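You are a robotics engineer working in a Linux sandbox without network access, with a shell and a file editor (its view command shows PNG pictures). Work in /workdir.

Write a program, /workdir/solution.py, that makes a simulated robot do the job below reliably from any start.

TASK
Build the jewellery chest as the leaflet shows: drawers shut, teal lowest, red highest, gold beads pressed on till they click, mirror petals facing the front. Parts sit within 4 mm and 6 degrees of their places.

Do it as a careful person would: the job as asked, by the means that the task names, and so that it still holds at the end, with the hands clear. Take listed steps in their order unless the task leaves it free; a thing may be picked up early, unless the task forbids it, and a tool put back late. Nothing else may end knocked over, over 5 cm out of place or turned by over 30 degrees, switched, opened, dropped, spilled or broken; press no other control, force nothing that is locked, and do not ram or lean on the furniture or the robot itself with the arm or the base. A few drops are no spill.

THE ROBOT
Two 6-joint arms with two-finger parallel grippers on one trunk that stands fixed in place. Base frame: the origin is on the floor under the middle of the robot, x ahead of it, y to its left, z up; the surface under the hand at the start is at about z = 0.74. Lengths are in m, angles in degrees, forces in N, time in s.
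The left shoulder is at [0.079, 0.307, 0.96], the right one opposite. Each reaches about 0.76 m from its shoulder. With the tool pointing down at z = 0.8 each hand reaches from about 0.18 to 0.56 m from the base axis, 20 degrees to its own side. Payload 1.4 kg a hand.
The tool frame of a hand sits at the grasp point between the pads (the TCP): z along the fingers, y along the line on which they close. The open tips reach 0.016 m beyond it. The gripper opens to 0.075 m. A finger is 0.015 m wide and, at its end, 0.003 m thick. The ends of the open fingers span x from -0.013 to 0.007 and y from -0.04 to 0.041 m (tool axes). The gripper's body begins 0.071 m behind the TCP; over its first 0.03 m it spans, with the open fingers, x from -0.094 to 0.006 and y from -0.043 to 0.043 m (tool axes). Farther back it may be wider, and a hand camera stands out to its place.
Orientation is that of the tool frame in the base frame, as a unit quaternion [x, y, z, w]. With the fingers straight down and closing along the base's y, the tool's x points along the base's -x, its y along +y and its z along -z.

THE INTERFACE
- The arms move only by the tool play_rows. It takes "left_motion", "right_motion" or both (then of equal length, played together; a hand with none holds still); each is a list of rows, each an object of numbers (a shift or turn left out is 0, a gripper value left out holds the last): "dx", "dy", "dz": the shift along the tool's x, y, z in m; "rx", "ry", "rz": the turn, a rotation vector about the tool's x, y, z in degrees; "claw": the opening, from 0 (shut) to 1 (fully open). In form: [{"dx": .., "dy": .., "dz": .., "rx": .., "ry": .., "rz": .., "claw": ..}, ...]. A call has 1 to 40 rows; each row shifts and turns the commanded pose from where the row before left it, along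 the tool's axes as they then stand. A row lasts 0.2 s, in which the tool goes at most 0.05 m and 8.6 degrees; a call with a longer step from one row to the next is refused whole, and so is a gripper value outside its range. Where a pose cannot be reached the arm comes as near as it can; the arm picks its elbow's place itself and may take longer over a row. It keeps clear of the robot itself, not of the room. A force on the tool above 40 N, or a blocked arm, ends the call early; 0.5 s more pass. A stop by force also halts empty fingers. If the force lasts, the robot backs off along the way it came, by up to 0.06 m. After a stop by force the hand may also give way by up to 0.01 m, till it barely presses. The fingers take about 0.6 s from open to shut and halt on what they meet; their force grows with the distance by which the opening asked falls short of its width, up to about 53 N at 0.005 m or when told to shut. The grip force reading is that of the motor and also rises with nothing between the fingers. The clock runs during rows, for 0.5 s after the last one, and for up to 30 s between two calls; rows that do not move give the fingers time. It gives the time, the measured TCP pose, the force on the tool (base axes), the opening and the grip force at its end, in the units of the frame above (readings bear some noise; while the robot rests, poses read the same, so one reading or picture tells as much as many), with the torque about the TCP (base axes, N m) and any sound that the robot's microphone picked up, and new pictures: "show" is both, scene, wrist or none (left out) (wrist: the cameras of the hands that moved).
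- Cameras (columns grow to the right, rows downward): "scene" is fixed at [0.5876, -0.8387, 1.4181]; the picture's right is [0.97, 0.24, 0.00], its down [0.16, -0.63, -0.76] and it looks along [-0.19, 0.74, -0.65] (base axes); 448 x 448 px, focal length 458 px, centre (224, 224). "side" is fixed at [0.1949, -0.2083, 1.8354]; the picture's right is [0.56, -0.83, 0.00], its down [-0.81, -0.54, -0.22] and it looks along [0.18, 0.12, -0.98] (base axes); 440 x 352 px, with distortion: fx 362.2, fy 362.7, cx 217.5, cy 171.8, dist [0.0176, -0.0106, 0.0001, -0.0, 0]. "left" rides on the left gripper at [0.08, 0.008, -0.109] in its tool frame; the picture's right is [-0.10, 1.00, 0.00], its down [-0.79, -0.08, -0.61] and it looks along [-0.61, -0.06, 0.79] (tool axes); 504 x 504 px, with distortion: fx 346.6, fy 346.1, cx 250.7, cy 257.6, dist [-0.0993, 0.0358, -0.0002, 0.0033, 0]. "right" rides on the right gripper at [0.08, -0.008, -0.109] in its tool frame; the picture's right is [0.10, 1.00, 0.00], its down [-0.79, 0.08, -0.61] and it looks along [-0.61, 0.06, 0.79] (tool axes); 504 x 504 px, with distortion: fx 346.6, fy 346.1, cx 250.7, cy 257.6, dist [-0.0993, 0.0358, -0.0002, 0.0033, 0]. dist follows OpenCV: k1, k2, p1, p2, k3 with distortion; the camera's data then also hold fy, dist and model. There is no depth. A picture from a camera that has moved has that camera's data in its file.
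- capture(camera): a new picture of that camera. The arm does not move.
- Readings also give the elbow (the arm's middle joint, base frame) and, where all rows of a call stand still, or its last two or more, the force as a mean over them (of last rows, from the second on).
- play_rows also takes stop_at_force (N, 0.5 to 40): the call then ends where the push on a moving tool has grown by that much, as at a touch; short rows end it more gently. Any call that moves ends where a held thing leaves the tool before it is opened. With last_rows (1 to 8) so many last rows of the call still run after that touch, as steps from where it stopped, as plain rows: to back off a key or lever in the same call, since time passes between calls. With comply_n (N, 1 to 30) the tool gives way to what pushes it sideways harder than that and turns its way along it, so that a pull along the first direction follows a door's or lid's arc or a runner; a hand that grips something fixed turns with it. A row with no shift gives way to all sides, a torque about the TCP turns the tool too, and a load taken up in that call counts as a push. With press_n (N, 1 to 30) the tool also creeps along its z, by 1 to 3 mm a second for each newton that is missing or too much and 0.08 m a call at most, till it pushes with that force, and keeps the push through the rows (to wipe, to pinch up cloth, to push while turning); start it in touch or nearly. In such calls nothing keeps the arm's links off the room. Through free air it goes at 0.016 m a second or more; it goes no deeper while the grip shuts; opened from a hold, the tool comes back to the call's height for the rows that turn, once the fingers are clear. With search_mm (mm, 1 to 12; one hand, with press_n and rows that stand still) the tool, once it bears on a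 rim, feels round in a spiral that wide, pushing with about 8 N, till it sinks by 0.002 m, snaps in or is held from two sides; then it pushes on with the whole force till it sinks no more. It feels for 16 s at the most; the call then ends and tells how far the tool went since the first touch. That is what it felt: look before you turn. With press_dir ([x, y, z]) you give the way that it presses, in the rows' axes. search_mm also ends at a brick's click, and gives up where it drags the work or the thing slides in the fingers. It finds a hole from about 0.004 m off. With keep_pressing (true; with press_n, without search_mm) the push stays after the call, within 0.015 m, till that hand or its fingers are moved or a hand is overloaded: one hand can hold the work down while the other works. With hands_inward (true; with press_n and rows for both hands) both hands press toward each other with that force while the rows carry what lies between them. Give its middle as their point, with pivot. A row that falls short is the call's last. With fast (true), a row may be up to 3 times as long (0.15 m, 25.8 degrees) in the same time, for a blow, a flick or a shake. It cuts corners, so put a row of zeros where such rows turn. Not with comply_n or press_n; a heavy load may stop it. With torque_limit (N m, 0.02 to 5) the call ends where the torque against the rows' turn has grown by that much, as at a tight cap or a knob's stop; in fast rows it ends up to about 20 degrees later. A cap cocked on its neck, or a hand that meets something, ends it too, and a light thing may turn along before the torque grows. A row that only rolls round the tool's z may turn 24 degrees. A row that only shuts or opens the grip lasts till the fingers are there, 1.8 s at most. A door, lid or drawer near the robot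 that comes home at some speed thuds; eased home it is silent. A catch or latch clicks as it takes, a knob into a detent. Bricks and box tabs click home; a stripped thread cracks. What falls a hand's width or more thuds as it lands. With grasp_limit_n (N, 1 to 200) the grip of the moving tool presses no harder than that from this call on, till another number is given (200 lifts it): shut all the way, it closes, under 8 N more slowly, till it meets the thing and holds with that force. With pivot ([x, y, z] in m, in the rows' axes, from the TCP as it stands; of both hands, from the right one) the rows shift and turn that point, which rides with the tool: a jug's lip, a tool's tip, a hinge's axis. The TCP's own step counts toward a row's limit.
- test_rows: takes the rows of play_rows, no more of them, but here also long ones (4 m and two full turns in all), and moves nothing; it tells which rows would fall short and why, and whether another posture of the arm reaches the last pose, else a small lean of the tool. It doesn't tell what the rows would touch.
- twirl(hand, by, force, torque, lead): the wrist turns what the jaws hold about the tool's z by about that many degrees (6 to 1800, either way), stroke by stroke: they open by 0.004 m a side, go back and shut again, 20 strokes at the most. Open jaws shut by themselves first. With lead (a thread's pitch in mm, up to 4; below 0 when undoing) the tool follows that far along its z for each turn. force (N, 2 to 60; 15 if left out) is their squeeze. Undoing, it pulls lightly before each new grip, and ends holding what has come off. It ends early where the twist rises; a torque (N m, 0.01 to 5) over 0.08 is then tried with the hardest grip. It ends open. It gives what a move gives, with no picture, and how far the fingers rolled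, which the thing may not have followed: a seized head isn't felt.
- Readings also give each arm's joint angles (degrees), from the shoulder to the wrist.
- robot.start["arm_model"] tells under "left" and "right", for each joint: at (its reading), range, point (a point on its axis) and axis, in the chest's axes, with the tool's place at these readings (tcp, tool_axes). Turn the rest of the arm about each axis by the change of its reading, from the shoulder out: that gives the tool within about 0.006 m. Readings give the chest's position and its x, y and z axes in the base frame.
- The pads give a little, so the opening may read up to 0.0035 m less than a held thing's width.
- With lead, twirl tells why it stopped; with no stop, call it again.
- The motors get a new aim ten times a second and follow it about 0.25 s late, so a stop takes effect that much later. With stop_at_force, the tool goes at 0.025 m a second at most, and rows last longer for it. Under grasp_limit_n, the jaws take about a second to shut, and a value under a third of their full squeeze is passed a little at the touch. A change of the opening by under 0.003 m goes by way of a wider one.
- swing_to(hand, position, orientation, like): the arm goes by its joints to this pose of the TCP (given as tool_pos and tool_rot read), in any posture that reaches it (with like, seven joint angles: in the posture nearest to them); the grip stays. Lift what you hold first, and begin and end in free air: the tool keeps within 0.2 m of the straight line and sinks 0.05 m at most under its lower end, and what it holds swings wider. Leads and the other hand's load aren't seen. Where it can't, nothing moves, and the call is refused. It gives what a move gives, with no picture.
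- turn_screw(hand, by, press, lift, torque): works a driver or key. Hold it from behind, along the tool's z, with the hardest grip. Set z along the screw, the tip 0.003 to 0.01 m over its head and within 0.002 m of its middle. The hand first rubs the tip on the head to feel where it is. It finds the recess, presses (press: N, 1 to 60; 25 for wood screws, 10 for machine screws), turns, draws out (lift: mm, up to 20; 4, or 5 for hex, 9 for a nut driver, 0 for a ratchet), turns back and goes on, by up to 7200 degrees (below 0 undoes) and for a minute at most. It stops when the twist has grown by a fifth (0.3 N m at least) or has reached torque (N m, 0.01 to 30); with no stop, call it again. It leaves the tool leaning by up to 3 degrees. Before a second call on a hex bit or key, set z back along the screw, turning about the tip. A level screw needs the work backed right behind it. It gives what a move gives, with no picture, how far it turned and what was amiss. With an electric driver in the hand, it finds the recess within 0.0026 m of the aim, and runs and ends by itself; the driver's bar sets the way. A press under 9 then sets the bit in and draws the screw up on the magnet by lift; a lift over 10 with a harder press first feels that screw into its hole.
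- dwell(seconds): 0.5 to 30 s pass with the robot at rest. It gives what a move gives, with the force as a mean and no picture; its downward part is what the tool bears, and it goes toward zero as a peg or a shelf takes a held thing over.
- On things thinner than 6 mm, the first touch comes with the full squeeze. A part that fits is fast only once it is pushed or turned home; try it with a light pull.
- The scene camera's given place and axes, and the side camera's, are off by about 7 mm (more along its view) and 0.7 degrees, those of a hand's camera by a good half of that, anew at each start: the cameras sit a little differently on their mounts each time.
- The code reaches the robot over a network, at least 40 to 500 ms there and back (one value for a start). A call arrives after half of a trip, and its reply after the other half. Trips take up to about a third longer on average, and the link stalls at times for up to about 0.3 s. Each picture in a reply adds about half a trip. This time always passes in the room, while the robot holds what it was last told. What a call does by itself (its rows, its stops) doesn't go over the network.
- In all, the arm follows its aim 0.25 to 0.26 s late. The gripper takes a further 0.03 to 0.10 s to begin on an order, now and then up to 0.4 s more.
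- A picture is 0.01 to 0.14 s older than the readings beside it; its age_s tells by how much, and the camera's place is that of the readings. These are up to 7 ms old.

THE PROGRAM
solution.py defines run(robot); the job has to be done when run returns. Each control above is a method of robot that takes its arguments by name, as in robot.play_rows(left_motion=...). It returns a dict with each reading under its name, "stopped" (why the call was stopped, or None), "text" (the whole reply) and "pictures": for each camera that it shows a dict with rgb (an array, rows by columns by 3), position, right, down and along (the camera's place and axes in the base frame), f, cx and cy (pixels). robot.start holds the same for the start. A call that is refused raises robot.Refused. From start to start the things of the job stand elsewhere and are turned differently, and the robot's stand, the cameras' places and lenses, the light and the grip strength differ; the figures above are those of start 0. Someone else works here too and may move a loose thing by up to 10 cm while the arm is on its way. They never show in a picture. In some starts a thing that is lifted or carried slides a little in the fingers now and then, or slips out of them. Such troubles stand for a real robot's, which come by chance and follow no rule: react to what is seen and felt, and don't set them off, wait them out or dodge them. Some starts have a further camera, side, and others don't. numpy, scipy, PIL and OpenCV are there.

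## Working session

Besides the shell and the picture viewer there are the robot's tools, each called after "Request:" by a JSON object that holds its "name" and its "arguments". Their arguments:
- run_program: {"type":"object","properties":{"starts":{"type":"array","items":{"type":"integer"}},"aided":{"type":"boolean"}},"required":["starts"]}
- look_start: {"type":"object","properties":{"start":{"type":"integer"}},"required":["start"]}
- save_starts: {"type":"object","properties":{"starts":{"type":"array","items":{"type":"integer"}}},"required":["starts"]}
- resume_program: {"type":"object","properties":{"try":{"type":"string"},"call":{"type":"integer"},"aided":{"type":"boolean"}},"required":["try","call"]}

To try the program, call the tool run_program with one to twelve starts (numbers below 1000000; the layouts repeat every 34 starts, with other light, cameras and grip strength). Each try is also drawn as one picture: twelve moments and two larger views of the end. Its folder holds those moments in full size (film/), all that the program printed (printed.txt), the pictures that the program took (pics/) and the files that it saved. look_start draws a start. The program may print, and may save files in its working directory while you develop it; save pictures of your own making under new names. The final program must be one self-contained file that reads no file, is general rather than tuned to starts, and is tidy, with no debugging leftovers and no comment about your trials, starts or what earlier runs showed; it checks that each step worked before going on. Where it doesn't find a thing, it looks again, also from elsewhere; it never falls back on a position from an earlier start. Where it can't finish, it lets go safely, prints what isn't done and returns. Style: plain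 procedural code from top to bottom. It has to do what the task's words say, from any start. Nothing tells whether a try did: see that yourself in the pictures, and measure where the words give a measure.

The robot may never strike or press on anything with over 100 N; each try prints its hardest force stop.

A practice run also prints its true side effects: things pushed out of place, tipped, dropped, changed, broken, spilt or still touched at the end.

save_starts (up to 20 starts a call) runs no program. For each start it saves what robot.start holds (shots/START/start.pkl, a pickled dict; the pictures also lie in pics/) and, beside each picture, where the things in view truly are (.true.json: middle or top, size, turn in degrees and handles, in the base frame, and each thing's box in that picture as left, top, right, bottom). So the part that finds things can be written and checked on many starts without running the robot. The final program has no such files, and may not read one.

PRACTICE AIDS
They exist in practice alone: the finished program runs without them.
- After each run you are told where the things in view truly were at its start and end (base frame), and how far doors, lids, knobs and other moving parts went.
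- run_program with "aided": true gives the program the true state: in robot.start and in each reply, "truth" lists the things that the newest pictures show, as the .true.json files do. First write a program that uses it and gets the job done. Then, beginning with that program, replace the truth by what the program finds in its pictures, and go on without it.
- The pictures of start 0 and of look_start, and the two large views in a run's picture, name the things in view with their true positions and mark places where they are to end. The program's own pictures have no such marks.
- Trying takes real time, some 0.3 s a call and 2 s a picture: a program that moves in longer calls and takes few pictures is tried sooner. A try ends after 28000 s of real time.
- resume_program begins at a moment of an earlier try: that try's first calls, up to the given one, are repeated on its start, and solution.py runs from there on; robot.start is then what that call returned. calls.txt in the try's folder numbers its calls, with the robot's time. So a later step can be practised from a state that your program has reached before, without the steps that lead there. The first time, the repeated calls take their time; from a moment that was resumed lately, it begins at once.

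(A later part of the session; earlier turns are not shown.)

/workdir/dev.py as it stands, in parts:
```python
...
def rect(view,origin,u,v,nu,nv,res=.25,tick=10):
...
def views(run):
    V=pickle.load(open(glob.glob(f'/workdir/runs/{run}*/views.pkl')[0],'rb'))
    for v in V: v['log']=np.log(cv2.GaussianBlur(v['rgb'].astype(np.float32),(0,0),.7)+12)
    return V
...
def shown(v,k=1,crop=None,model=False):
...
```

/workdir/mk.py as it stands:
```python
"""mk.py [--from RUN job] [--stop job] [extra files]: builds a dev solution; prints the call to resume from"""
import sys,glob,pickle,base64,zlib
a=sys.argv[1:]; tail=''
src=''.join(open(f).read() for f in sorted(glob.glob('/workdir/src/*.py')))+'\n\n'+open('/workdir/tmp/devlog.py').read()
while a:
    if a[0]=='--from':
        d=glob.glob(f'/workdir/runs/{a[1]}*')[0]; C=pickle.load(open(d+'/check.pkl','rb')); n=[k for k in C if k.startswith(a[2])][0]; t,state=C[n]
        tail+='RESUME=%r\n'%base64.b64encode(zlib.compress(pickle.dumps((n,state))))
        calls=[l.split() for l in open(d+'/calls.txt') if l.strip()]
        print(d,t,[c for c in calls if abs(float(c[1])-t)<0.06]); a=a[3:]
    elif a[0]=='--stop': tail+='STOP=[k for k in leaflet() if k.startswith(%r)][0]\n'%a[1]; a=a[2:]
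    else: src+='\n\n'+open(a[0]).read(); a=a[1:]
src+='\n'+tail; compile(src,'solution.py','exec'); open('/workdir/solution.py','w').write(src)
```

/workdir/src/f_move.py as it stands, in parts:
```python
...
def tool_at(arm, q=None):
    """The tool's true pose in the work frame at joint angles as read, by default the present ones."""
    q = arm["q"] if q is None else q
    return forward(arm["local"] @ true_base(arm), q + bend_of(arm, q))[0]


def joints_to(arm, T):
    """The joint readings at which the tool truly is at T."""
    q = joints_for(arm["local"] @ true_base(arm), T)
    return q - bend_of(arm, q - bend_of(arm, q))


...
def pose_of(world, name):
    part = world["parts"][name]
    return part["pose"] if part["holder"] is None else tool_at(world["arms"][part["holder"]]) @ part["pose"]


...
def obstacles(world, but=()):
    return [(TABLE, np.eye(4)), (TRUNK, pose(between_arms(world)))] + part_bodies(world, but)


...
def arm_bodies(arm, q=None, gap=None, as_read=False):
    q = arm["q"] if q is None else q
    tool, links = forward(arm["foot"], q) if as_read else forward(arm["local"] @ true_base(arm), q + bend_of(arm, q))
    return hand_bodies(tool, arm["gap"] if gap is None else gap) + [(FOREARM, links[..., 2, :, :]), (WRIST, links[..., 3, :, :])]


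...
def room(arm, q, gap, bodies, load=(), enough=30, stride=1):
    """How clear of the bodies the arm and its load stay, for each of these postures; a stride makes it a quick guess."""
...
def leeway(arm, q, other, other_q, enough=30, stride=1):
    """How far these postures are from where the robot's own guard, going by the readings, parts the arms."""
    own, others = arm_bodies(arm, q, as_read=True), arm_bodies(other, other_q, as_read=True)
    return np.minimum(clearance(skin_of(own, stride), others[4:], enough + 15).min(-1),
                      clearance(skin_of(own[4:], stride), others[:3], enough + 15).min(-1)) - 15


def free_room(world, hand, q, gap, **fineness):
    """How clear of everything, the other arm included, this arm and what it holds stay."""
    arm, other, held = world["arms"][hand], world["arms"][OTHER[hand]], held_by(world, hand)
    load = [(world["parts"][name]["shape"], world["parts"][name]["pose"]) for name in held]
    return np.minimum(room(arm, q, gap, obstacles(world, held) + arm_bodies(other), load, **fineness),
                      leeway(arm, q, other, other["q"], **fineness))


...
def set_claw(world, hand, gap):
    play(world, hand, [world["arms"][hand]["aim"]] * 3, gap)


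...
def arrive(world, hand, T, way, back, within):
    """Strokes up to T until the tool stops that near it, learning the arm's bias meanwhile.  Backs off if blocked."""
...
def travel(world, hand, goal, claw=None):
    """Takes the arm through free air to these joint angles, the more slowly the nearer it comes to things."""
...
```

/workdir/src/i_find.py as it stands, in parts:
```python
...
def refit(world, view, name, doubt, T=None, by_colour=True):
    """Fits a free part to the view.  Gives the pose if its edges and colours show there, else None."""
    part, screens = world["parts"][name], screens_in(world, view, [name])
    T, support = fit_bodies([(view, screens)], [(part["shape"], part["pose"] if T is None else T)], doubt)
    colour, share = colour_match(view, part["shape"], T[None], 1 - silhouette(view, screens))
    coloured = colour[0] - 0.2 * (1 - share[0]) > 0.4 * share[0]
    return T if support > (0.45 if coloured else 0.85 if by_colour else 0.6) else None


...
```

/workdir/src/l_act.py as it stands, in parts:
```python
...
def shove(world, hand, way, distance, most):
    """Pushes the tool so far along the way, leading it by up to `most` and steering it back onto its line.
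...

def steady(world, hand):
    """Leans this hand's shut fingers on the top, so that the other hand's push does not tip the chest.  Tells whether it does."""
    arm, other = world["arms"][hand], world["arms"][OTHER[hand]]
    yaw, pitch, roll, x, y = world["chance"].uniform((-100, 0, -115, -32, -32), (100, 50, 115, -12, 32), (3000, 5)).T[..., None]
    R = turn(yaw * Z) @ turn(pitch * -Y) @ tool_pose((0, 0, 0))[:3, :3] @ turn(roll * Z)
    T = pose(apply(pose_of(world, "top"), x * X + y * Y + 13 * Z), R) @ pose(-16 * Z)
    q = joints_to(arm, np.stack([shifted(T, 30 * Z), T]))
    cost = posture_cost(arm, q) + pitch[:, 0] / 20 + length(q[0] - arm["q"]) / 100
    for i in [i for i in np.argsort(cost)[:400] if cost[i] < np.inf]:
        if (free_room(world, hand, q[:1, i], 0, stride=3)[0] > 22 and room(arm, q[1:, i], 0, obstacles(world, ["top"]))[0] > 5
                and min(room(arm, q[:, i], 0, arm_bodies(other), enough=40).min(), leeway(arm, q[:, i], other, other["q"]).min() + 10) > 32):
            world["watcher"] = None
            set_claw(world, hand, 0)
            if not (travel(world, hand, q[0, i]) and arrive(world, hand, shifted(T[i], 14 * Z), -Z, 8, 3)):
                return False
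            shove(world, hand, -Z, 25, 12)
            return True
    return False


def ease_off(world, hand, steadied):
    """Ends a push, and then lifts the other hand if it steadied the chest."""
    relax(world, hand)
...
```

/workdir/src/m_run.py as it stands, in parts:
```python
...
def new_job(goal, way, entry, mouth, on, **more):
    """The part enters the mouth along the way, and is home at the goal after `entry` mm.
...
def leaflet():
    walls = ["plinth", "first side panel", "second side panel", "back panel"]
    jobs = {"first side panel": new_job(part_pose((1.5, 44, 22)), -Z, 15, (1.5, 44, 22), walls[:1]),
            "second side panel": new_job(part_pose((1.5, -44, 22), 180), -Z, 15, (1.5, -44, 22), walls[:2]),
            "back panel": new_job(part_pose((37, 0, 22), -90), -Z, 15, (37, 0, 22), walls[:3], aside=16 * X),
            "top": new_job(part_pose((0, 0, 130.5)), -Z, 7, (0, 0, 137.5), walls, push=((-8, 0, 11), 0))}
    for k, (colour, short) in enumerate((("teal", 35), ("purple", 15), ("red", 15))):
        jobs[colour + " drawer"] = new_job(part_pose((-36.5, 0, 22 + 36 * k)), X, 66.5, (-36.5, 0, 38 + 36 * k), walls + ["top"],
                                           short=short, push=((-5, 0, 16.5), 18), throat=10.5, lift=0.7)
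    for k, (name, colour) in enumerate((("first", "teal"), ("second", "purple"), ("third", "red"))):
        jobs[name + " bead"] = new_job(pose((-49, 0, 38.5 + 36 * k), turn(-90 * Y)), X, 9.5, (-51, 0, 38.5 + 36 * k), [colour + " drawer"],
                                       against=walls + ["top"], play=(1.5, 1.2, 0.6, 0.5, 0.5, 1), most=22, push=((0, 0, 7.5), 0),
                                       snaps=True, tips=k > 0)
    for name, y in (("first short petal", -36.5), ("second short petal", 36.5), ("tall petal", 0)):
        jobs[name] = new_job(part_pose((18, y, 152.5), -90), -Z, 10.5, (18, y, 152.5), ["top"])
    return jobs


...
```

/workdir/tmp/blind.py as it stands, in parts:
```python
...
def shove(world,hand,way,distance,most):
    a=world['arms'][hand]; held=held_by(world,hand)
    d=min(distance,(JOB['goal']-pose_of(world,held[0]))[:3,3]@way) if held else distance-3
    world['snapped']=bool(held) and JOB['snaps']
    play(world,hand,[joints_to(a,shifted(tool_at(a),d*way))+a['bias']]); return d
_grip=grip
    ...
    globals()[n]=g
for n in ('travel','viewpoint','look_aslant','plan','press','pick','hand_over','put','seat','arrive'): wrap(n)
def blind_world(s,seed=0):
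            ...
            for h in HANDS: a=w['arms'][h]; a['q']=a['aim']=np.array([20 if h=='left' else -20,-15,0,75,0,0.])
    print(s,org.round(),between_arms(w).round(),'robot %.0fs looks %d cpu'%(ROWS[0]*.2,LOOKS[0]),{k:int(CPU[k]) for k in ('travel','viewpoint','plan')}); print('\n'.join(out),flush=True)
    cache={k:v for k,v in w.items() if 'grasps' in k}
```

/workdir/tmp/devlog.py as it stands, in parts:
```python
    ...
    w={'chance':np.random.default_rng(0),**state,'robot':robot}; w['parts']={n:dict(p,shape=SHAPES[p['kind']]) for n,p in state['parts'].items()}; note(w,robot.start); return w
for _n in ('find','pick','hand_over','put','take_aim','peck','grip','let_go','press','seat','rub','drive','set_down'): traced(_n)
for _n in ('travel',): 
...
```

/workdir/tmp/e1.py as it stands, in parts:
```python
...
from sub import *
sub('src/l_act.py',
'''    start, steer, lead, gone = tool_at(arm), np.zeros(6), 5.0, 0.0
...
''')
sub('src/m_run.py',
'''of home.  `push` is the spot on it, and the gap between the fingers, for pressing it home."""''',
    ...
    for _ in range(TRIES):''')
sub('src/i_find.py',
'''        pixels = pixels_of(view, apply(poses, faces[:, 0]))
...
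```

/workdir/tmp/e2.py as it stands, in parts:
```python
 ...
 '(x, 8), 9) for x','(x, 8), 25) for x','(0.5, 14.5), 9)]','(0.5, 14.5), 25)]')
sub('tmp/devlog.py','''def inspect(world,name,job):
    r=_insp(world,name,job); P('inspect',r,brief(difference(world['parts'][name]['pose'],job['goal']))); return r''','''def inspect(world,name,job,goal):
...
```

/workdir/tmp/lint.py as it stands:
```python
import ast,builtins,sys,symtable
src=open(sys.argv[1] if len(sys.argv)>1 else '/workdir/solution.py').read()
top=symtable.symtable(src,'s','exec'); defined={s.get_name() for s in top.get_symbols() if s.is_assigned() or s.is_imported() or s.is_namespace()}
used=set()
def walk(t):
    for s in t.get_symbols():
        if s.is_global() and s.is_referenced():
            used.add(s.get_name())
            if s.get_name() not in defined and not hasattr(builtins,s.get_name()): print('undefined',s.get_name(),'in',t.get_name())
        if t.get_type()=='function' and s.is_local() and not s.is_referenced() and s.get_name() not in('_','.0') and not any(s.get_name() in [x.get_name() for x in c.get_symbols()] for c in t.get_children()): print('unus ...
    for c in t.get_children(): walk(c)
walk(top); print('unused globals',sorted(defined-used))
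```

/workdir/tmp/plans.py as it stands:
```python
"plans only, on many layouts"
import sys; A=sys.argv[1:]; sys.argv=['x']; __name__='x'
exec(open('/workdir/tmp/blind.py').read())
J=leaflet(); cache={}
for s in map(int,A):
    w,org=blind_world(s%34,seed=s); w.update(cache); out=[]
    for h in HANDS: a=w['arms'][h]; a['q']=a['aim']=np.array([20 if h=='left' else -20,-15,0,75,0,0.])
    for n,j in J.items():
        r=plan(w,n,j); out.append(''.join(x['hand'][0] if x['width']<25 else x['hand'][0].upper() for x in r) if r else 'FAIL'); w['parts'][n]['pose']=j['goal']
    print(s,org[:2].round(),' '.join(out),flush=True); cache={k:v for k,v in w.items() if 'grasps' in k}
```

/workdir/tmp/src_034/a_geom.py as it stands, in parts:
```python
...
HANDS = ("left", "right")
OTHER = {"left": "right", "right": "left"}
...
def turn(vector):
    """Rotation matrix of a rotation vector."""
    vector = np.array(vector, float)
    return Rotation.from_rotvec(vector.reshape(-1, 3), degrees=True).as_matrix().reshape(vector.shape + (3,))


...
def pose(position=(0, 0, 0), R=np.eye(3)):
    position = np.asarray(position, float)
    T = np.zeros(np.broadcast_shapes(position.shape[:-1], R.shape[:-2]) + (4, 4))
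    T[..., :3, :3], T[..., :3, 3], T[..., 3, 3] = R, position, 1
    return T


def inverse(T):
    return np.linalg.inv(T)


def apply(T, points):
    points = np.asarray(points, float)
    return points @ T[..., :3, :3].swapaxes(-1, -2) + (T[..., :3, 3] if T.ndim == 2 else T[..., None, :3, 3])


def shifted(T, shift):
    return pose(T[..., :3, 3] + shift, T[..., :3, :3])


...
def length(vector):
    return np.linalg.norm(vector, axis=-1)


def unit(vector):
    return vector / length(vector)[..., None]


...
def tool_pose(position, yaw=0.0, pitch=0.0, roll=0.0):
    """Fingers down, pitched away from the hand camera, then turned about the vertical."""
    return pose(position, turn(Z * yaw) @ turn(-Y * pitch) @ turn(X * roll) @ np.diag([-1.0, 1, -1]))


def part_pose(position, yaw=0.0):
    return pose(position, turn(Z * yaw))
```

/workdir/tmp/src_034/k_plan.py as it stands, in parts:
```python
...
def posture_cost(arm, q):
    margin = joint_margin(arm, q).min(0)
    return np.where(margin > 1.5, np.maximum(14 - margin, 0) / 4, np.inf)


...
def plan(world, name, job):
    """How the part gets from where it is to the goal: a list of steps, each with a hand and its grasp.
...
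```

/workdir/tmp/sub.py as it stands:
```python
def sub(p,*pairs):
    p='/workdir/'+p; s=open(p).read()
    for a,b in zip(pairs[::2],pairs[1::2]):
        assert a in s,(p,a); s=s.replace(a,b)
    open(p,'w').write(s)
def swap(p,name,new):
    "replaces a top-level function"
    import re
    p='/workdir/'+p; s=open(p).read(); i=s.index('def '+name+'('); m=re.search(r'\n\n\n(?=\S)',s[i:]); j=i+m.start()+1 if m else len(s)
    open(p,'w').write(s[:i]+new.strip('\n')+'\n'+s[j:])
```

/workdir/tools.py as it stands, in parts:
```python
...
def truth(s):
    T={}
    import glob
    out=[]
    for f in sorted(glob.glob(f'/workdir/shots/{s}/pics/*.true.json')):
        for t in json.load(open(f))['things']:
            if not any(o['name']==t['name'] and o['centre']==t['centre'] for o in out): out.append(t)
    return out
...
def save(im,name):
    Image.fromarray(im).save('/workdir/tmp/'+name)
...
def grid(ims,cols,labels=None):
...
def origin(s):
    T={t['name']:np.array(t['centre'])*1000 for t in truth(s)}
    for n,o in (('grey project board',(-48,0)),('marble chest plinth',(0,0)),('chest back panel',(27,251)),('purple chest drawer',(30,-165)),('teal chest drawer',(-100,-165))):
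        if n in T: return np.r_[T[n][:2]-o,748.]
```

View /workdir/runs/034_start70/film.png

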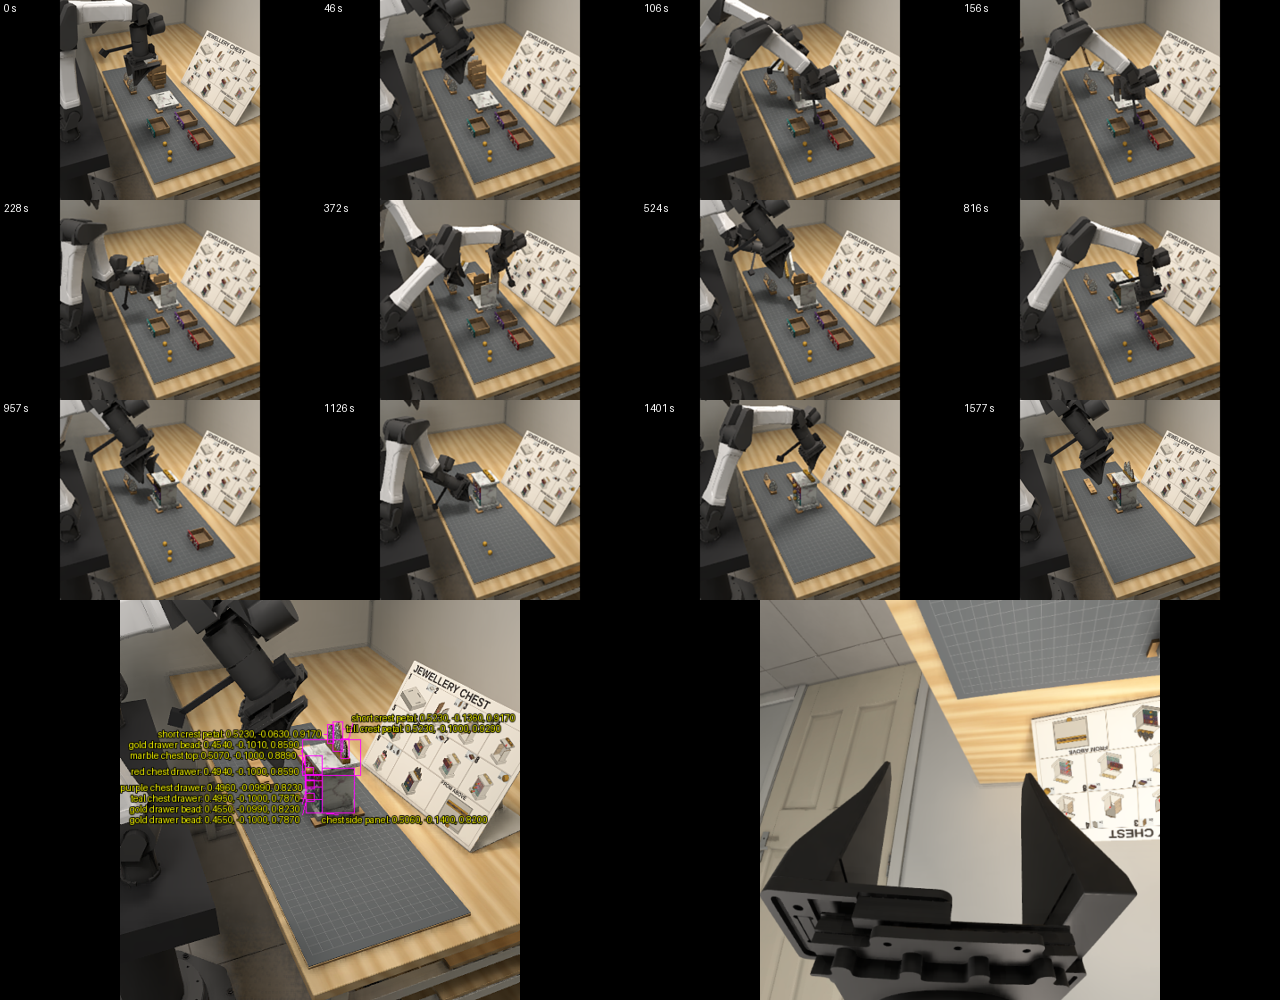

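```bash
cd /workdir; python - <<'EOF'
from tools import *
for t in truth(2): print({k:v for k,v in t.items() if k in('name','centre','size','yaw')})
print(truth(2)[0].keys(), origin(2))
EOF
grep -h -A12 "> hand_over top" runs/03[0-4]*/log.txt | grep "look#" | head -20; grep -l "> hand_over top" runs/03[0-4]*/log.txt
```

```text
{'name': 'chest side panel', 'centre': [0.53, 0.031, 0.816], 'size': [0.076, 0.012, 0.13], 'yaw': 0.0}
{'name': 'chest side panel', 'centre': [0.53, 0.089, 0.816], 'size': [0.076, 0.012, 0.13], 'yaw': 0.0}
{'name': 'chest back panel', 'centre': [0.53, 0.151, 0.816], 'size': [0.081, 0.005, 0.13], 'yaw': 0.0}
{'name': 'marble chest top', 'centre': [0.501, 0.281, 0.759], 'size': [0.11, 0.094, 0.022], 'yaw': -125.0}
{'name': 'teal chest drawer', 'centre': [0.403, -0.265, 0.765], 'size': [0.09, 0.033, 0.081], 'yaw': -90.0}
{'name': 'purple chest drawer', 'centre': [0.533, -0.265, 0.765], 'size': [0.09, 0.033, 0.081], 'yaw': -90.0}
{'name': 'red chest drawer', 'centre': [0.533, -0.395, 0.765], 'size': [0.09, 0.033, 0.081], 'yaw': -90.0}
{'name': 'tall crest petal', 'centre': [0.391, 0.034, 0.791], 'size': [0.043, 0.007, 0.08], 'yaw': 0.0}
{'name': 'short crest petal', 'centre': [0.39, 0.092, 0.779], 'size': [0.028, 0.007, 0.056], 'yaw': 0.0}
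{'name': 'short crest petal', 'centre': [0.39, 0.15, 0.779], 'size': [0.028, 0.007, 0.056], 'yaw': 0.0}
{'name': 'gold drawer bead', 'centre': [0.395, -0.365, 0.755], 'size': [0.018, 0.018, 0.015], 'yaw': -90.0}
{'name': 'gold drawer bead', 'centre': [0.395, -0.415, 0.755], 'size': [0.018, 0.018, 0.015], 'yaw': -90.0}
{'name': 'gold drawer bead', 'centre': [0.38, -0.446, 0.755], 'size': [0.018, 0.018, 0.015], 'yaw': 0.0}
{'name': 'grey project board', 'centre': [0.455, -0.1, 0.753], 'size': [0.84, 0.33, 0.026], 'yaw': -90.0}
{'name': 'marble chest plinth', 'centre': [0.503, -0.1, 0.759], 'size': [0.116, 0.104, 0.022], 'yaw': -90.0}
dict_keys(['name', 'centre', 'size', 'yaw', 'tilt', 'foot_top_z', 'box']) [ 503. -100.  748.]
 448 look#30 r  [0.5 -1 0.6 0.1 0 -0.1]
 458 look#31 r  [1.3 -1.1 1 0.1 0.1 0]
 490 look#35 r  [0.5 -0.7 0.2 -0.1 0 0]
 502 look#36 r  [1.3 -1.2 0.8 -0.1 0.1 0]
 468 look#36 r  [3.2 0.2 0.5 0.2 0.5 0]
 475 look#37 r  [-1.3 2.5 0.9 -0.3 0 0.3]
 344 look#26 r  [0.1 -1.9 1.1 0 0 -0.4]
 351 look#27 r  [0.3 -1.2 -0.6 0.2 0.1 -0.1]
 377 look#28 l  [2.5 3 -0.6 -0.5 0.3 0.2]
 385 look#29 l UNPLACED None
 410 look#30 r  [-1 -0.5 1 0 -0.3 -0.1]
 419 look#31 r  [1.1 0.6 0.2 0.1 0.2 0.3]
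 410 look#31 r  [-1.1 -1.2 0.3 0.4 -0.3 0]
 421 look#32 r  [-1.8 0.3 -0.2 0 -0.3 0.2]
 409 look#29 r UNPLACED None
 435 look#30 l  [-0.2 1.7 -1.7 0 -0.3 -0.2]
 443 look#31 l  [0 0.9 -0.3 -0.3 0.1 -0.1]
 529 look#33 r  [-0.3 0.1 -0.1 0.1 0.2 0.3]
 537 look#34 r  [2.4 0.5 1.7 0.1 0.2 0.1]
 434 look#30 r  [-0.7 -0.5 0.3 -0.2 0 -0.2]
runs/030_start36/log.txt
runs/030_start41/log.txt
runs/030_start42/log.txt
runs/031_start35/log.txt
runs/031_start36/log.txt
runs/031_start38/log.txt
runs/034_start70/log.txt
runs/034_start72/log.txt
runs/034_start75/log.txt
```

```bash
cd /workdir; cat > tmp/t35.py <<'EOF'
"views that see the top's underside"
exec(open('/workdir/dev.py').read())
c=[]
for run in ('030_start36','030_start41','030_start42','031_start35','031_start36','031_start38','034_start70','034_start72','034_start75'):
    V=views(run)
    for i,v in enumerate(V):
        for cam,b in v.get('fits',[]):
            if b[0][0]=='top':
                T=b[0][1]; e=apply(inverse(T),cam[:3,3]); f=-unit(e)[2]
                if f>0.25: c.append((f/length(e)*200,run,i,cam,T,v))
c.sort(key=lambda x:-x[0]); ims=[]
for f,run,i,cam,T,v in c[:3]:
    print(f,run,i)
    ims.append(rect(dict(v,pose=cam),T[:3,3],T[:3,0],T[:3,1],(-55,55),(-62,62)))
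save(grid(ims,3),'a.png')
EOF
python tmp/t35.py
```

```text
0.5723057845043785 031_start36 31
0.46745664358395844 034_start72 32
0.40840970921164993 031_start35 28
```

View /workdir/tmp/a.png

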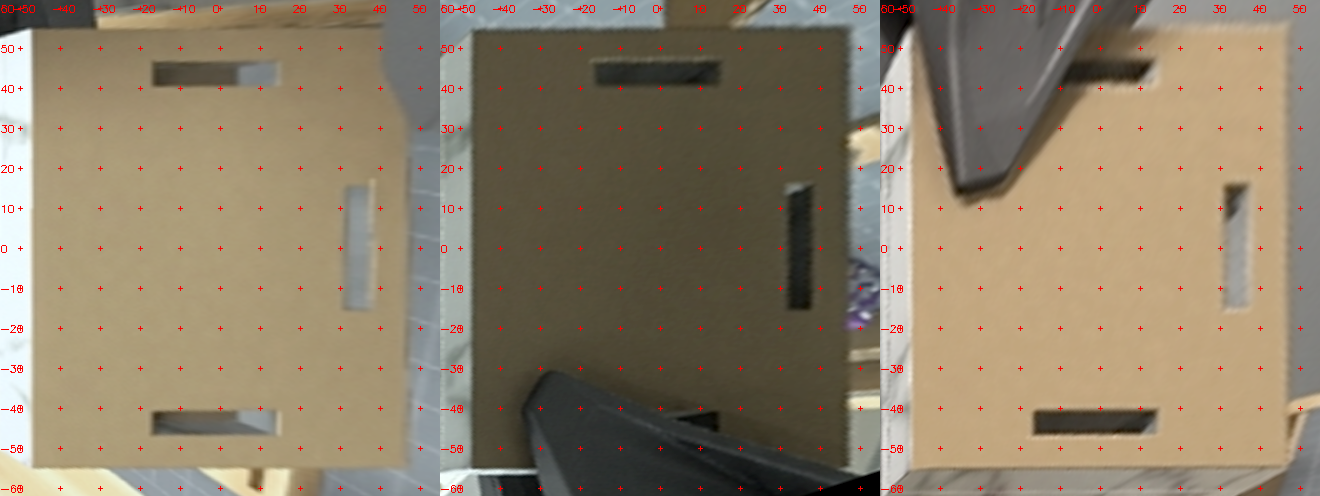

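```bash
cd /workdir; python - <<'EOF'
import sys; sys.path.insert(0,'/workdir/tmp')
from sub import *
sub('src/m_run.py','new_job(part_pose((0, 0, 130.5)), -Z, 7, (0, 0, 137.5)','new_job(part_pose((2.5, 0, 130.5)), -Z, 7, (2.5, 0, 137.5)',
'new_job(part_pose((18, y, 152.5), -90), -Z, 10.5, (18, y, 152.5), ["top"])','new_job(part_pose((20.5, y, 152.5), -90), -Z, 10.5, (20.5, y, 152.5), ["top"])')
exec(open('/workdir/dev.py').read())
V=views('034_start72'); U=views('034_start70')
save(grid([shown(V[66],1,model=True),shown(V[75],1,model=True),shown(U[80],1),shown(V[73],1)],4),'a.png')
EOF
```

```text
(no output)
```

View /workdir/tmp/a.png

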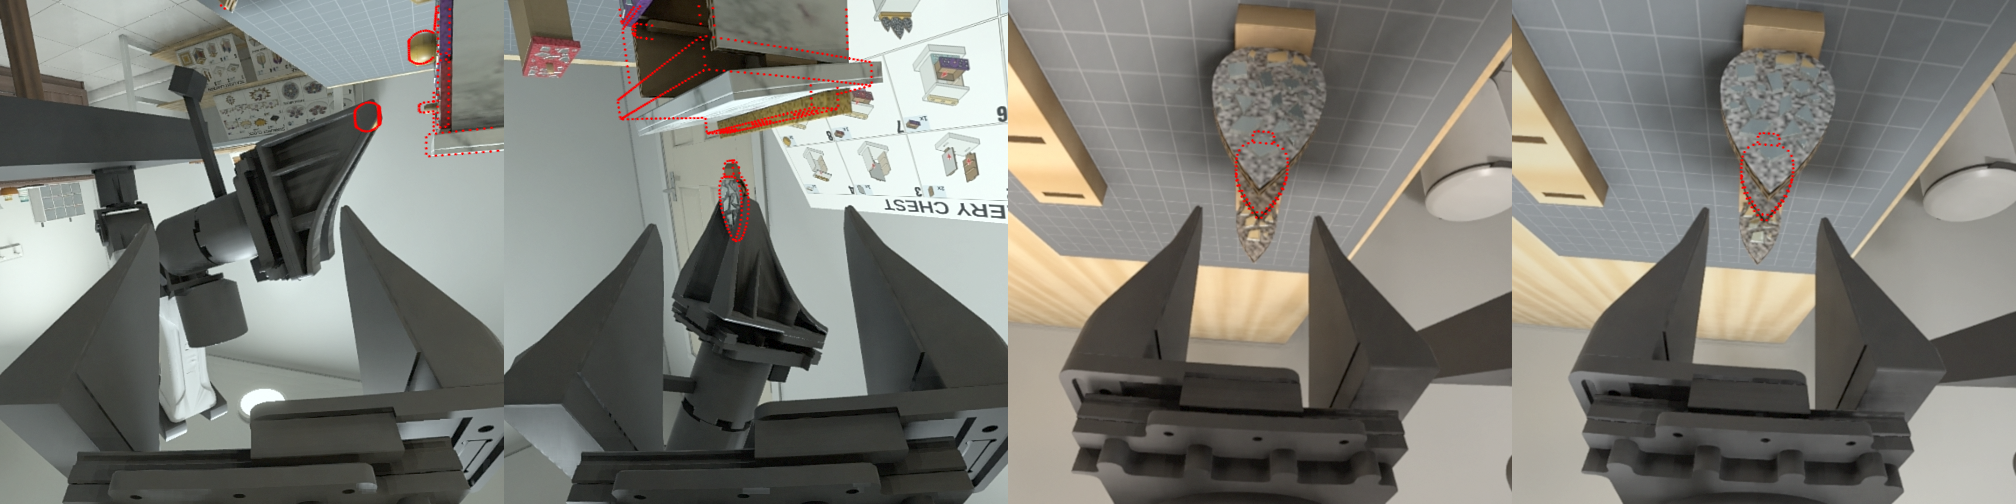

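```bash
cd /workdir; python - <<'EOF'
import sys; sys.path.insert(0,'/workdir/tmp')
from sub import *
sub('src/i_find.py','0.85 if by_colour else 0.6','0.85 if by_colour and share[0] > 0.15 else 0.6')
sub('tmp/blind.py',"'seat','arrive')","'seat','arrive','steady')","for k in ('travel','viewpoint','plan')","for k in ('travel','viewpoint','plan','steady')",
"    world['snapped']=bool(held) and JOB['snaps']\n","    world['snapped']|=bool(held) and JOB['snaps']\n")
sub('tmp/devlog.py',"'drive','set_down')","'drive','set_down','steady')")
EOF
export OMP_NUM_THREADS=1; (python tmp/blind.py 0 1 4 24 -f "second bead" > tmp/o1.txt 2>&1 & python tmp/blind.py 12 6 23 17 -f "second bead" > tmp/o2.txt 2>&1; wait); cat tmp/o1.txt tmp/o2.txt
```

```text
0 [ 503. -150.  748.] [-443.  150.  212.] robot 211s looks 24 cpu {'travel': 8, 'viewpoint': 6, 'plan': 9, 'steady': 4}
   second bead        ok r[-1 0 12] 3s | steady FAILED
   third bead         ok r[1 0 12] 2s | steady FAILED
1 [ 453. -100.  748.] [-393.  100.  212.] robot 309s looks 32 cpu {'travel': 15, 'viewpoint': 12, 'plan': 9, 'steady': 4}
   second bead        ok r[-2 0 12] 2s | viewpoint FAILED | viewpoint FAILED
4 [ 553. -150.  748.] [-493.  150.  212.] robot 266s looks 27 cpu {'travel': 9, 'viewpoint': 4, 'plan': 6, 'steady': 2}
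   second bead        ok r[1 0 12] 1s | steady FAILED
   third bead         ok r[1 0 12] 2s | steady FAILED
24 [503.  50. 748.] [-443.  -50.  212.] robot 307s looks 27 cpu {'travel': 15, 'viewpoint': 10, 'plan': 10, 'steady': 0}

12 [553. 100. 748.] [-493. -100.  212.] robot 351s looks 31 cpu {'travel': 14, 'viewpoint': 8, 'plan': 10, 'steady': 4}

6 [ 453. -150.  748.] [-393.  150.  212.] robot 202s looks 21 cpu {'travel': 7, 'viewpoint': 3, 'plan': 7, 'steady': 5}
   second bead        ok r[2 0 12] 2s | steady FAILED
   third bead         ok r[1 0 12] 2s | steady FAILED
23 [553. -50. 748.] [-493.   50.  212.] robot 327s looks 34 cpu {'travel': 9, 'viewpoint': 6, 'plan': 8, 'steady': 5}
   second bead        ok r[1 0 12] 2s | steady FAILED
   third bead         ok r[-1 0 12] 2s | steady FAILED
17 [503.   0. 748.] [-443.    0.  212.] robot 302s looks 28 cpu {'travel': 18, 'viewpoint': 10, 'plan': 8, 'steady': 2}
   second bead        ok r[-1 0 12] 2s | travel FAILED
```

```bash
cd /workdir; python - <<'EOF'
import sys; sys.path.insert(0,'/workdir/tmp')
from sub import *
sub('src/l_act.py','uniform((-100, 0, -115, -32, -32), (100, 50, 115, -12, 32), (3000, 5))','uniform((-100, 0, -115, -30, -40), (100, 80, 115, -12, 40), (5000, 5))',
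'shove(world, hand, -Z, 25, 12)','shove(world, hand, -Z, 25, 20)')
EOF
cat > tmp/t36.py <<'EOF'
import sys; A=sys.argv[1:]; sys.argv=['x']; __name__='x'
exec(open('/workdir/tmp/blind.py').read())
J=leaflet(); cache={}
for s in map(int,A):
    w,org=blind_world(s%34,seed=s); w.update(cache)
    for n,j in J.items():
        for h in HANDS: a=w['arms'][h]; a['q']=a['aim']=np.array([20 if h=='left' else -20,-15,0,75,0,0.])
        if j['tips']:
            JOB=j; st=plan(w,n,j)[-1]; a=w['arms'][st['hand']]; a['q']=a['aim']=joints_to(a,shifted(st['put'],-3*X)@st['grasp']); a['gap']=17
            w['parts'][n].update(holder=st['hand'],pose=inverse(st['grasp']))
            o=w['arms'][OTHER[st['hand']]]; t=time.process_time(); NOTES.clear(); r=steady(w,o['name']); T=tool_at(o)
            print(s,org[:2],n,st['hand'],a['q'].round(),r,'%.1fs'%(time.process_time()-t),o['q'].round(),apply(T,16*Z).round(),'pitch %.0f'%np.degrees(np.arccos(-T[2,2])),NOTES,flush=True)
        w['parts'][n].update(pose=j['goal'],holder=None)
    cache={k:v for k,v in w.items() if 'grasps' in k}
EOF
export OMP_NUM_THREADS=1; (python tmp/t36.py 0 4 6 23 2 38 > tmp/o1.txt 2>&1 & python tmp/t36.py 12 10 7 1 9 28 > tmp/o2.txt 2>&1; wait); cat tmp/o1.txt tmp/o2.txt | sed 's/  */ /g'
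```

```text
0 [ 503. -150.] second bead right [ 42. 42. 52. -73. -51. -32.] True 1.7s [-36. 50. -27. 24. -35. 13.] [-24. 28. 135.] pitch 52 []
0 [ 503. -150.] third bead right [ 36. 23. 59. -60. -38. -3.] False 3.4s [ 20. -15. 0. 75. 0. 0.] [-200. 536. 339.] pitch 29 ['steady FAILED']
4 [ 553. -150.] second bead right [ 28. 29. 47. -59. -27. 11.] True 4.2s [-26. 65. -35. 12. -44. -57.] [-18. 26. 135.] pitch 65 []
4 [ 553. -150.] third bead right [ 29. 26. 51. -67. -29. 8.] False 4.7s [ 20. -15. 0. 75. 0. 0.] [-236. 521. 355.] pitch 33 ['steady FAILED']
6 [ 453. -150.] second bead right [ 43. 23. 63. -59. -44. 5.] True 1.8s [-37. 51. -33. 35. -36. -19.] [-15. 25. 135.] pitch 44 []
6 [ 453. -150.] third bead right [ 47. 24. 64. -70. -53. -15.] True 3.4s [-34. 54. -33. 36. -46. -28.] [-16. 32. 135.] pitch 49 []
23 [553. -50.] second bead right [ 49. 58. 24. -79. -56. -54.] True 0.8s [-37. 46. -30. 38. 5. 35.] [-21. 32. 135.] pitch 32 []
23 [553. -50.] third bead right [ 43. 39. 39. -70. -43. 8.] True 2.3s [-25. 52. -32. 28. -32. -8.] [-14. 1. 135.] pitch 49 []
2 [ 503. -100.] second bead right [ 49. 44. 44. -68. -58. -34.] True 0.6s [-32. 49. -32. 48. -10. -82.] [-19. 33. 135.] pitch 25 []
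2 [ 503. -100.] third bead right [ 47. 37. 52. -79. -50. -27.] True 3.2s [-27. 44. -14. 16. -36. -7.] [-15. 40. 135.] pitch 53 []
38 [ 553. -150.] second bead right [ 37. 45. 42. -69. -49. -37.] False 3.1s [ 20. -15. 0. 75. 0. 0.] [-259. 520. 338.] pitch 27 ['steady FAILED']
38 [ 553. -150.] third bead right [ 28. 27. 51. -59. -29. 6.] True 3.0s [-29. 53. -10. -21. -33. -44.] [-19. 32. 135.] pitch 70 []
12 [553. 100.] second bead right [ 59. 74. -11. -59. -59. -63.] True 0.2s [-15. 45. -28. 64. -2. -87.] [-18. 24. 135.] pitch 11 []
12 [553. 100.] third bead right [ 56. 59. 5. -61. -56. -3.] True 0.8s [-21. 44. -29. 55. -6. 34.] [-11. 22. 135.] pitch 21 []
10 [553. 0.] second bead right [ 53. 62. 14. -71. -59. -54.] True 0.3s [-24. 47. -31. 50. -12. -82.] [-24. 7. 135.] pitch 23 []
10 [553. 0.] third bead right [ 51. 52. 26. -81. -51. -30.] True 0.9s [-32. 43. -26. 38. -4. 46.] [-11. 17. 135.] pitch 30 []
7 [503. -50.] second bead right [ 53. 46. 31. -53. -68. -23.] False 4.1s [ 20. -15. 0. 75. 0. 0.] [-159. 457. 373.] pitch 42 ['steady FAILED']
7 [503. -50.] third bead right [ 50. 36. 44. -67. -57. -3.] True 2.6s [-31. 43. -20. 52. -28. 46.] [-13. 29. 135.] pitch 38 []
1 [ 453. -100.] second bead right [ 46. 22. 59. -50. -44. 23.] True 2.6s [-33. 50. -30. 56. -38. -7.] [-15. 29. 135.] pitch 41 []
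1 [ 453. -100.] third bead right [ 52. 31. 62. -80. -55. -4.] True 1.3s [-36. 45. -26. 55. -25. -6.] [-14. 38. 135.] pitch 32 []
9 [ 503. -150.] second bead right [ 32. 25. 57. -68. -27. 10.] True 3.4s [-33. 55. -33. 35. -51. 24.] [-23. 33. 135.] pitch 56 []
9 [ 503. -150.] third bead right [ 37. 23. 57. -74. -38. -6.] True 3.0s [-30. 50. -17. 12. -46. -37.] [-15. 40. 135.] pitch 59 []
28 [ 553. -150.] second bead right [ 37. 43. 43. -73. -48. -33.] False 3.8s [ 20. -15. 0. 75. 0. 0.] [-263. 537. 329.] pitch 25 ['steady FAILED']
28 [ 553. -150.] third bead right [ 28. 25. 53. -63. -28. 10.] False 3.2s [ 20. -15. 0. 75. 0. 0.] [-263. 537. 329.] pitch 25 ['steady FAILED']
```

```bash
cd /workdir; python - <<'EOF'
import sys; sys.path.insert(0,'/workdir/tmp')
from sub import *
swap('src/l_act.py','steady','''
def steady(world, hand):
    """Leans this hand's shut fingers on the top, so that the other hand's push does not tip the chest.  Tells whether it does."""
    arm, other = world["arms"][hand], world["arms"][OTHER[hand]]
    yaw, pitch, roll, x, y = world["chance"].uniform((-100, 0, -115, -30, -45), (100, 80, 115, -10, 45), (30000, 5)).T[..., None]
    R = turn(yaw * Z) @ turn(pitch * -Y) @ tool_pose((0, 0, 0))[:3, :3] @ turn(roll * Z)
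    T = pose(apply(pose_of(world, "top"), x * X + y * Y + 13 * Z), R) @ pose(-16 * Z)
    q = joints_to(arm, np.stack([shifted(T, 30 * Z), T]))
    cost = posture_cost(arm, q) + pitch[:, 0] / 20 + length(q[0] - arm["q"]) / 100
    usable = np.nonzero(cost < np.inf)[0][:800]
    crowded = 45 - room(arm, q[1, usable], 0, arm_bodies(other), enough=45, stride=5) if len(usable) else 0
    for i in usable[np.argsort(cost[usable] + crowded / 3)][:60]:
        if min(free_room(world, hand, q[:1, i], 0)[0] - 20, room(arm, q[1:, i], 0, obstacles(world, ["top"]))[0] - 5,
               room(arm, q[1:, i], 0, arm_bodies(other))[0] - 20, leeway(arm, q[1:, i], other, other["q"])[0] - 15) > 0:
            world["watcher"] = None
            set_claw(world, hand, 0)
            if not (travel(world, hand, q[0, i]) and arrive(world, hand, shifted(T[i], 14 * Z), -Z, 8, 3)):
                return False
            shove(world, hand, -Z, 25, 20)
            return True
    return False
''')
sub('tmp/t36.py',"'pitch %.0f'%np.degrees(np.arccos(-T[2,2]))","'pitch %.0f room %.0f'%(np.degrees(np.arccos(-T[2,2])),room(o,o['q'][None],0,arm_bodies(a),enough=60)[0])",",a['q'].round(),r",",r")
EOF
export OMP_NUM_THREADS=1; (python tmp/t36.py 0 4 6 23 2 38 > tmp/o1.txt 2>&1 & python tmp/t36.py 12 62 7 1 9 28 > tmp/o2.txt 2>&1; wait); cat tmp/o1.txt tmp/o2.txt | sed 's/  */ /g'
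```

```text
0 [ 503. -150.] second bead right True 2.1s [-31. 56. -29. 13. -50. -14.] [-17. 19. 135.] pitch 65 room 19 []
0 [ 503. -150.] third bead right True 1.6s [-30. 50. -9. -9. -42. -53.] [-11. 30. 135.] pitch 66 room 36 []
4 [ 553. -150.] second bead right True 1.6s [-26. 65. -35. 12. -44. -57.] [-17. 30. 135.] pitch 65 room 38 []
4 [ 553. -150.] third bead right True 1.6s [-28. 57. -19. -6. -34. -41.] [-10. 27. 135.] pitch 67 room 37 []
6 [ 453. -150.] second bead right True 1.4s [-36. 47. -25. 31. -34. -27.] [-14. 39. 135.] pitch 43 room 35 []
6 [ 453. -150.] third bead right True 2.0s [-36. 50. -29. 33. -50. 24.] [-17. 30. 135.] pitch 54 room 37 []
23 [553. -50.] second bead right True 1.4s [-23. 44. -20. 26. -26. -13.] [-21. 45. 135.] pitch 44 room 21 []
23 [553. -50.] third bead right True 1.6s [-20. 58. -35. 23. -51. -11.] [-10. 6. 135.] pitch 62 room 34 []
2 [ 503. -100.] second bead right True 1.7s [-26. 51. -20. 12. -51. -7.] [-17. 19. 135.] pitch 65 room 19 []
2 [ 503. -100.] third bead right True 1.4s [-28. 46. -21. 25. -39. 11.] [-19. 35. 135.] pitch 53 room 35 []
38 [ 553. -150.] second bead right True 1.7s [-24. 70. -38. -4. -61. -49.] [-27. 42. 135.] pitch 77 room 41 []
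38 [ 553. -150.] third bead right True 1.7s [-29. 56. -21. -10. -35. -38.] [-10. 27. 135.] pitch 67 room 37 []
12 [553. 100.] second bead right True 1.6s [-22. 42. -24. 55. -3. 42.] [-22. 37. 135.] pitch 19 room 45 []
12 [553. 100.] third bead right True 1.5s [-17. 46. -29. 52. -32. 45.] [-11. -11. 135.] pitch 38 room 29 []
62 [ 553. -150.] second bead right True 1.7s [-26. 69. -37. -3. -64. -53.] [-27. 42. 135.] pitch 77 room 41 []
62 [ 553. -150.] third bead right True 1.7s [-30. 56. -20. -9. -38. -42.] [-10. 27. 135.] pitch 67 room 37 []
7 [503. -50.] second bead right True 1.3s [-22. 56. -33. 57. -49. -6.] [-16. 27. 135.] pitch 53 room 23 []
7 [503. -50.] third bead right True 1.5s [-23. 48. -10. 23. -52. -22.] [-10. 6. 135.] pitch 62 room 33 []
1 [ 453. -100.] second bead right True 1.5s [-32. 47. -25. 52. -36. -25.] [-11. 35. 135.] pitch 39 room 42 []
1 [ 453. -100.] third bead right True 1.6s [-31. 45. -18. 44. -53. 24.] [-17. 30. 135.] pitch 54 room 35 []
9 [ 503. -150.] second bead right True 1.6s [-29. 53. -13. 2. -51. -62.] [-17. 30. 135.] pitch 65 room 38 []
9 [ 503. -150.] third bead right True 1.5s [-32. 58. -29. 15. -49. -31.] [-10. 6. 135.] pitch 62 room 33 []
28 [ 553. -150.] second bead right True 1.6s [-24. 69. -39. -4. -66. -57.] [-27. 42. 135.] pitch 77 room 41 []
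28 [ 553. -150.] third bead right True 1.8s [-28. 55. -21. -10. -40. -46.] [-10. 27. 135.] pitch 67 room 37 []
```

```bash
cd /workdir; export OMP_NUM_THREADS=1; (python tmp/plans.py 0 1 2 4 6 7 43 36 > tmp/o1.txt 2>&1 & python tmp/plans.py 10 12 17 23 24 41 75 53 > tmp/o2.txt 2>&1; wait); cat tmp/o1.txt tmp/o2.txt | sed 's/  */ /g'; python mk.py; python tmp/lint.py | grep undefined
```

```text
0 [ 503. -150.] r lr rlr lrl rl r r r r r R R l
1 [ 453. -100.] l rl l lrlr rlr FAIL r r r r R R rlr
2 [ 503. -100.] l lr rlr lrl rl r r r r r R l l
4 [ 553. -150.] r lr rlR lrl r r r r r r R l lrl
6 [ 453. -150.] r rl r lrlr rl rl r r r r r R r
7 [503. -50.] l lr lrlr lr r r r r r r R R rlr
43 [ 503. -150.] r lr rlr lrl rl r r r r r R l l
36 [ 503. -100.] l lr rlr lrl r r r r r r R l l
10 [553. 0.] l lr lrL lr r r r r r r lrl lrl l
12 [553. 100.] l lr lrL lr r r r r r r lrl L rlr
17 [503. 0.] l lr lrlr lr l r r r r r lrl l l
23 [553. -50.] l lr lrL lr r r r r r r lrl lrl l
24 [503. 50.] l lr l lr l r r r r r lrl l l
41 [503. -50.] l lr lrlr lr r r r r r r l R l
75 [503. -50.] l lr lrlr lr l r r r r r l R l
53 [ 453. -150.] r rl r lrlr rl rl r r r r r R r
undefined RESUME in run
```

```bash
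cd /workdir; cat tmp/t31.py; cat tmp/t32.py | head -40
```

```text
"plan internals: t31.py start job ..."
import sys; A=sys.argv[1:]; sys.argv=['x']; __name__='x'
exec(open('/workdir/tmp/blind.py').read())
J=leaflet(); cache={}
_m=meeting; _c=cheapest_chain
def meeting(w,n,g,h,t,wd):
    r=_m(w,n,g,h,t,wd); M.append((g[0],h[:3,3].round().astype(int).tolist(),h[:3,2].round(1).tolist(),t[:3,3].round().astype(int).tolist(),t[:3,2].round(1).tolist(),r is not None)); return r
def cheapest_chain(s,sw,e):
    L.append((s,sw,e)); return _c(s,sw,e)
for s,job in zip(A[::2],A[1::2]):
    w,org=blind_world(int(s)); w.update(cache); n=[k for k in J if k.startswith(job)][0]; M=[]; L=[]
    for k in list(J)[:list(J).index(n)]: w['parts'][k]['pose']=J[k]['goal']
    for h in HANDS: a=w['arms'][h]; a['q']=a['aim']=np.array([20 if h=='left' else -20,-15,0,75,0,0.])
    r=plan(w,n,J[n]); G,W,C=grasps_for(w,w['parts'][n]['kind'])
    print(s,n,len(G),'ok' if r else 'FAIL','iters',len(L),'meetings',len(M),sum(m[-1] for m in M))
    for k in (0,-1): print('  finite',{h:(int(np.isfinite(L[k][0][h]).sum()),int(np.isfinite(L[k][2][h]).sum())) for h in HANDS})
    st,sw,e=L[-1]
    for h in HANDS:
        for i in np.argsort(e[h])[:4]:
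            if e[h][i]<np.inf: print('  put',h,G[i][:3,3].round(),G[i][:3,2].round(1),G[i][:3,0].round(1),'%.1f'%e[h][i],'partners',np.isfinite(L[0][1][OTHER[h]][:,i]).sum())
    for m in M[:3]+M[-3:]: print('   ',m)
    cache={k:v for k,v in w.items() if 'grasps' in k}
import sys; A=sys.argv[1:]; sys.argv=['x']; __name__='x'
exec(open('/workdir/tmp/blind.py').read())
J=leaflet()
for s,job in zip(A[::2],A[1::2]):
    w,org=blind_world(int(s)); n=[k for k in J if k.startswith(job)][0]
    for k in list(J)[:list(J).index(n)]: w['parts'][k]['pose']=J[k]['goal']
    j=J[n]; goal=shifted(j['goal'],-j['short']*j['way']); G,W,C=grasps_for(w,w['parts'][n]['kind']); B=obstacles(w,[n]); names=['table','trunk']+[k for k in w['parts'] if k!=n]
    out=[]
    for h,a in w['arms'].items():
        T=goal@G; q=joints_to(a,np.stack([T,T@BACK_OFF,shifted(T,-(j['entry']-j['short']+HOVER+3)*j['way'])])); m=joint_margin(a,q).min(0)
        for i in np.nonzero(m>-15)[0]:
            r=[room(a,q[:,i],W[i]+8,[b]) for b in B]; k=np.argmin([x.min() for x in r])
            qq=np.vstack([q[:,i],q[:,i]+bend_of(a,q[:,i])]); mm=np.minimum(qq-LIMITS[:,0],LIMITS[:,1]-qq).min(0)
            out.append((min(m[i],r[k].min()),'%s w%d z%s x%s m%.0f(j%d) r%.0f %s@%d'%(h[0],W[i],T[i][:3,2].round(2),T[i][:3,0].round(1),m[i],mm.argmin()+1,r[k].min(),names[k],r[k].argmin())))
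    for o in sorted(out,reverse=True)[:6]: print(o[1])
    print(len(G),'flipped',(G[:,0,0]>0).sum())
```

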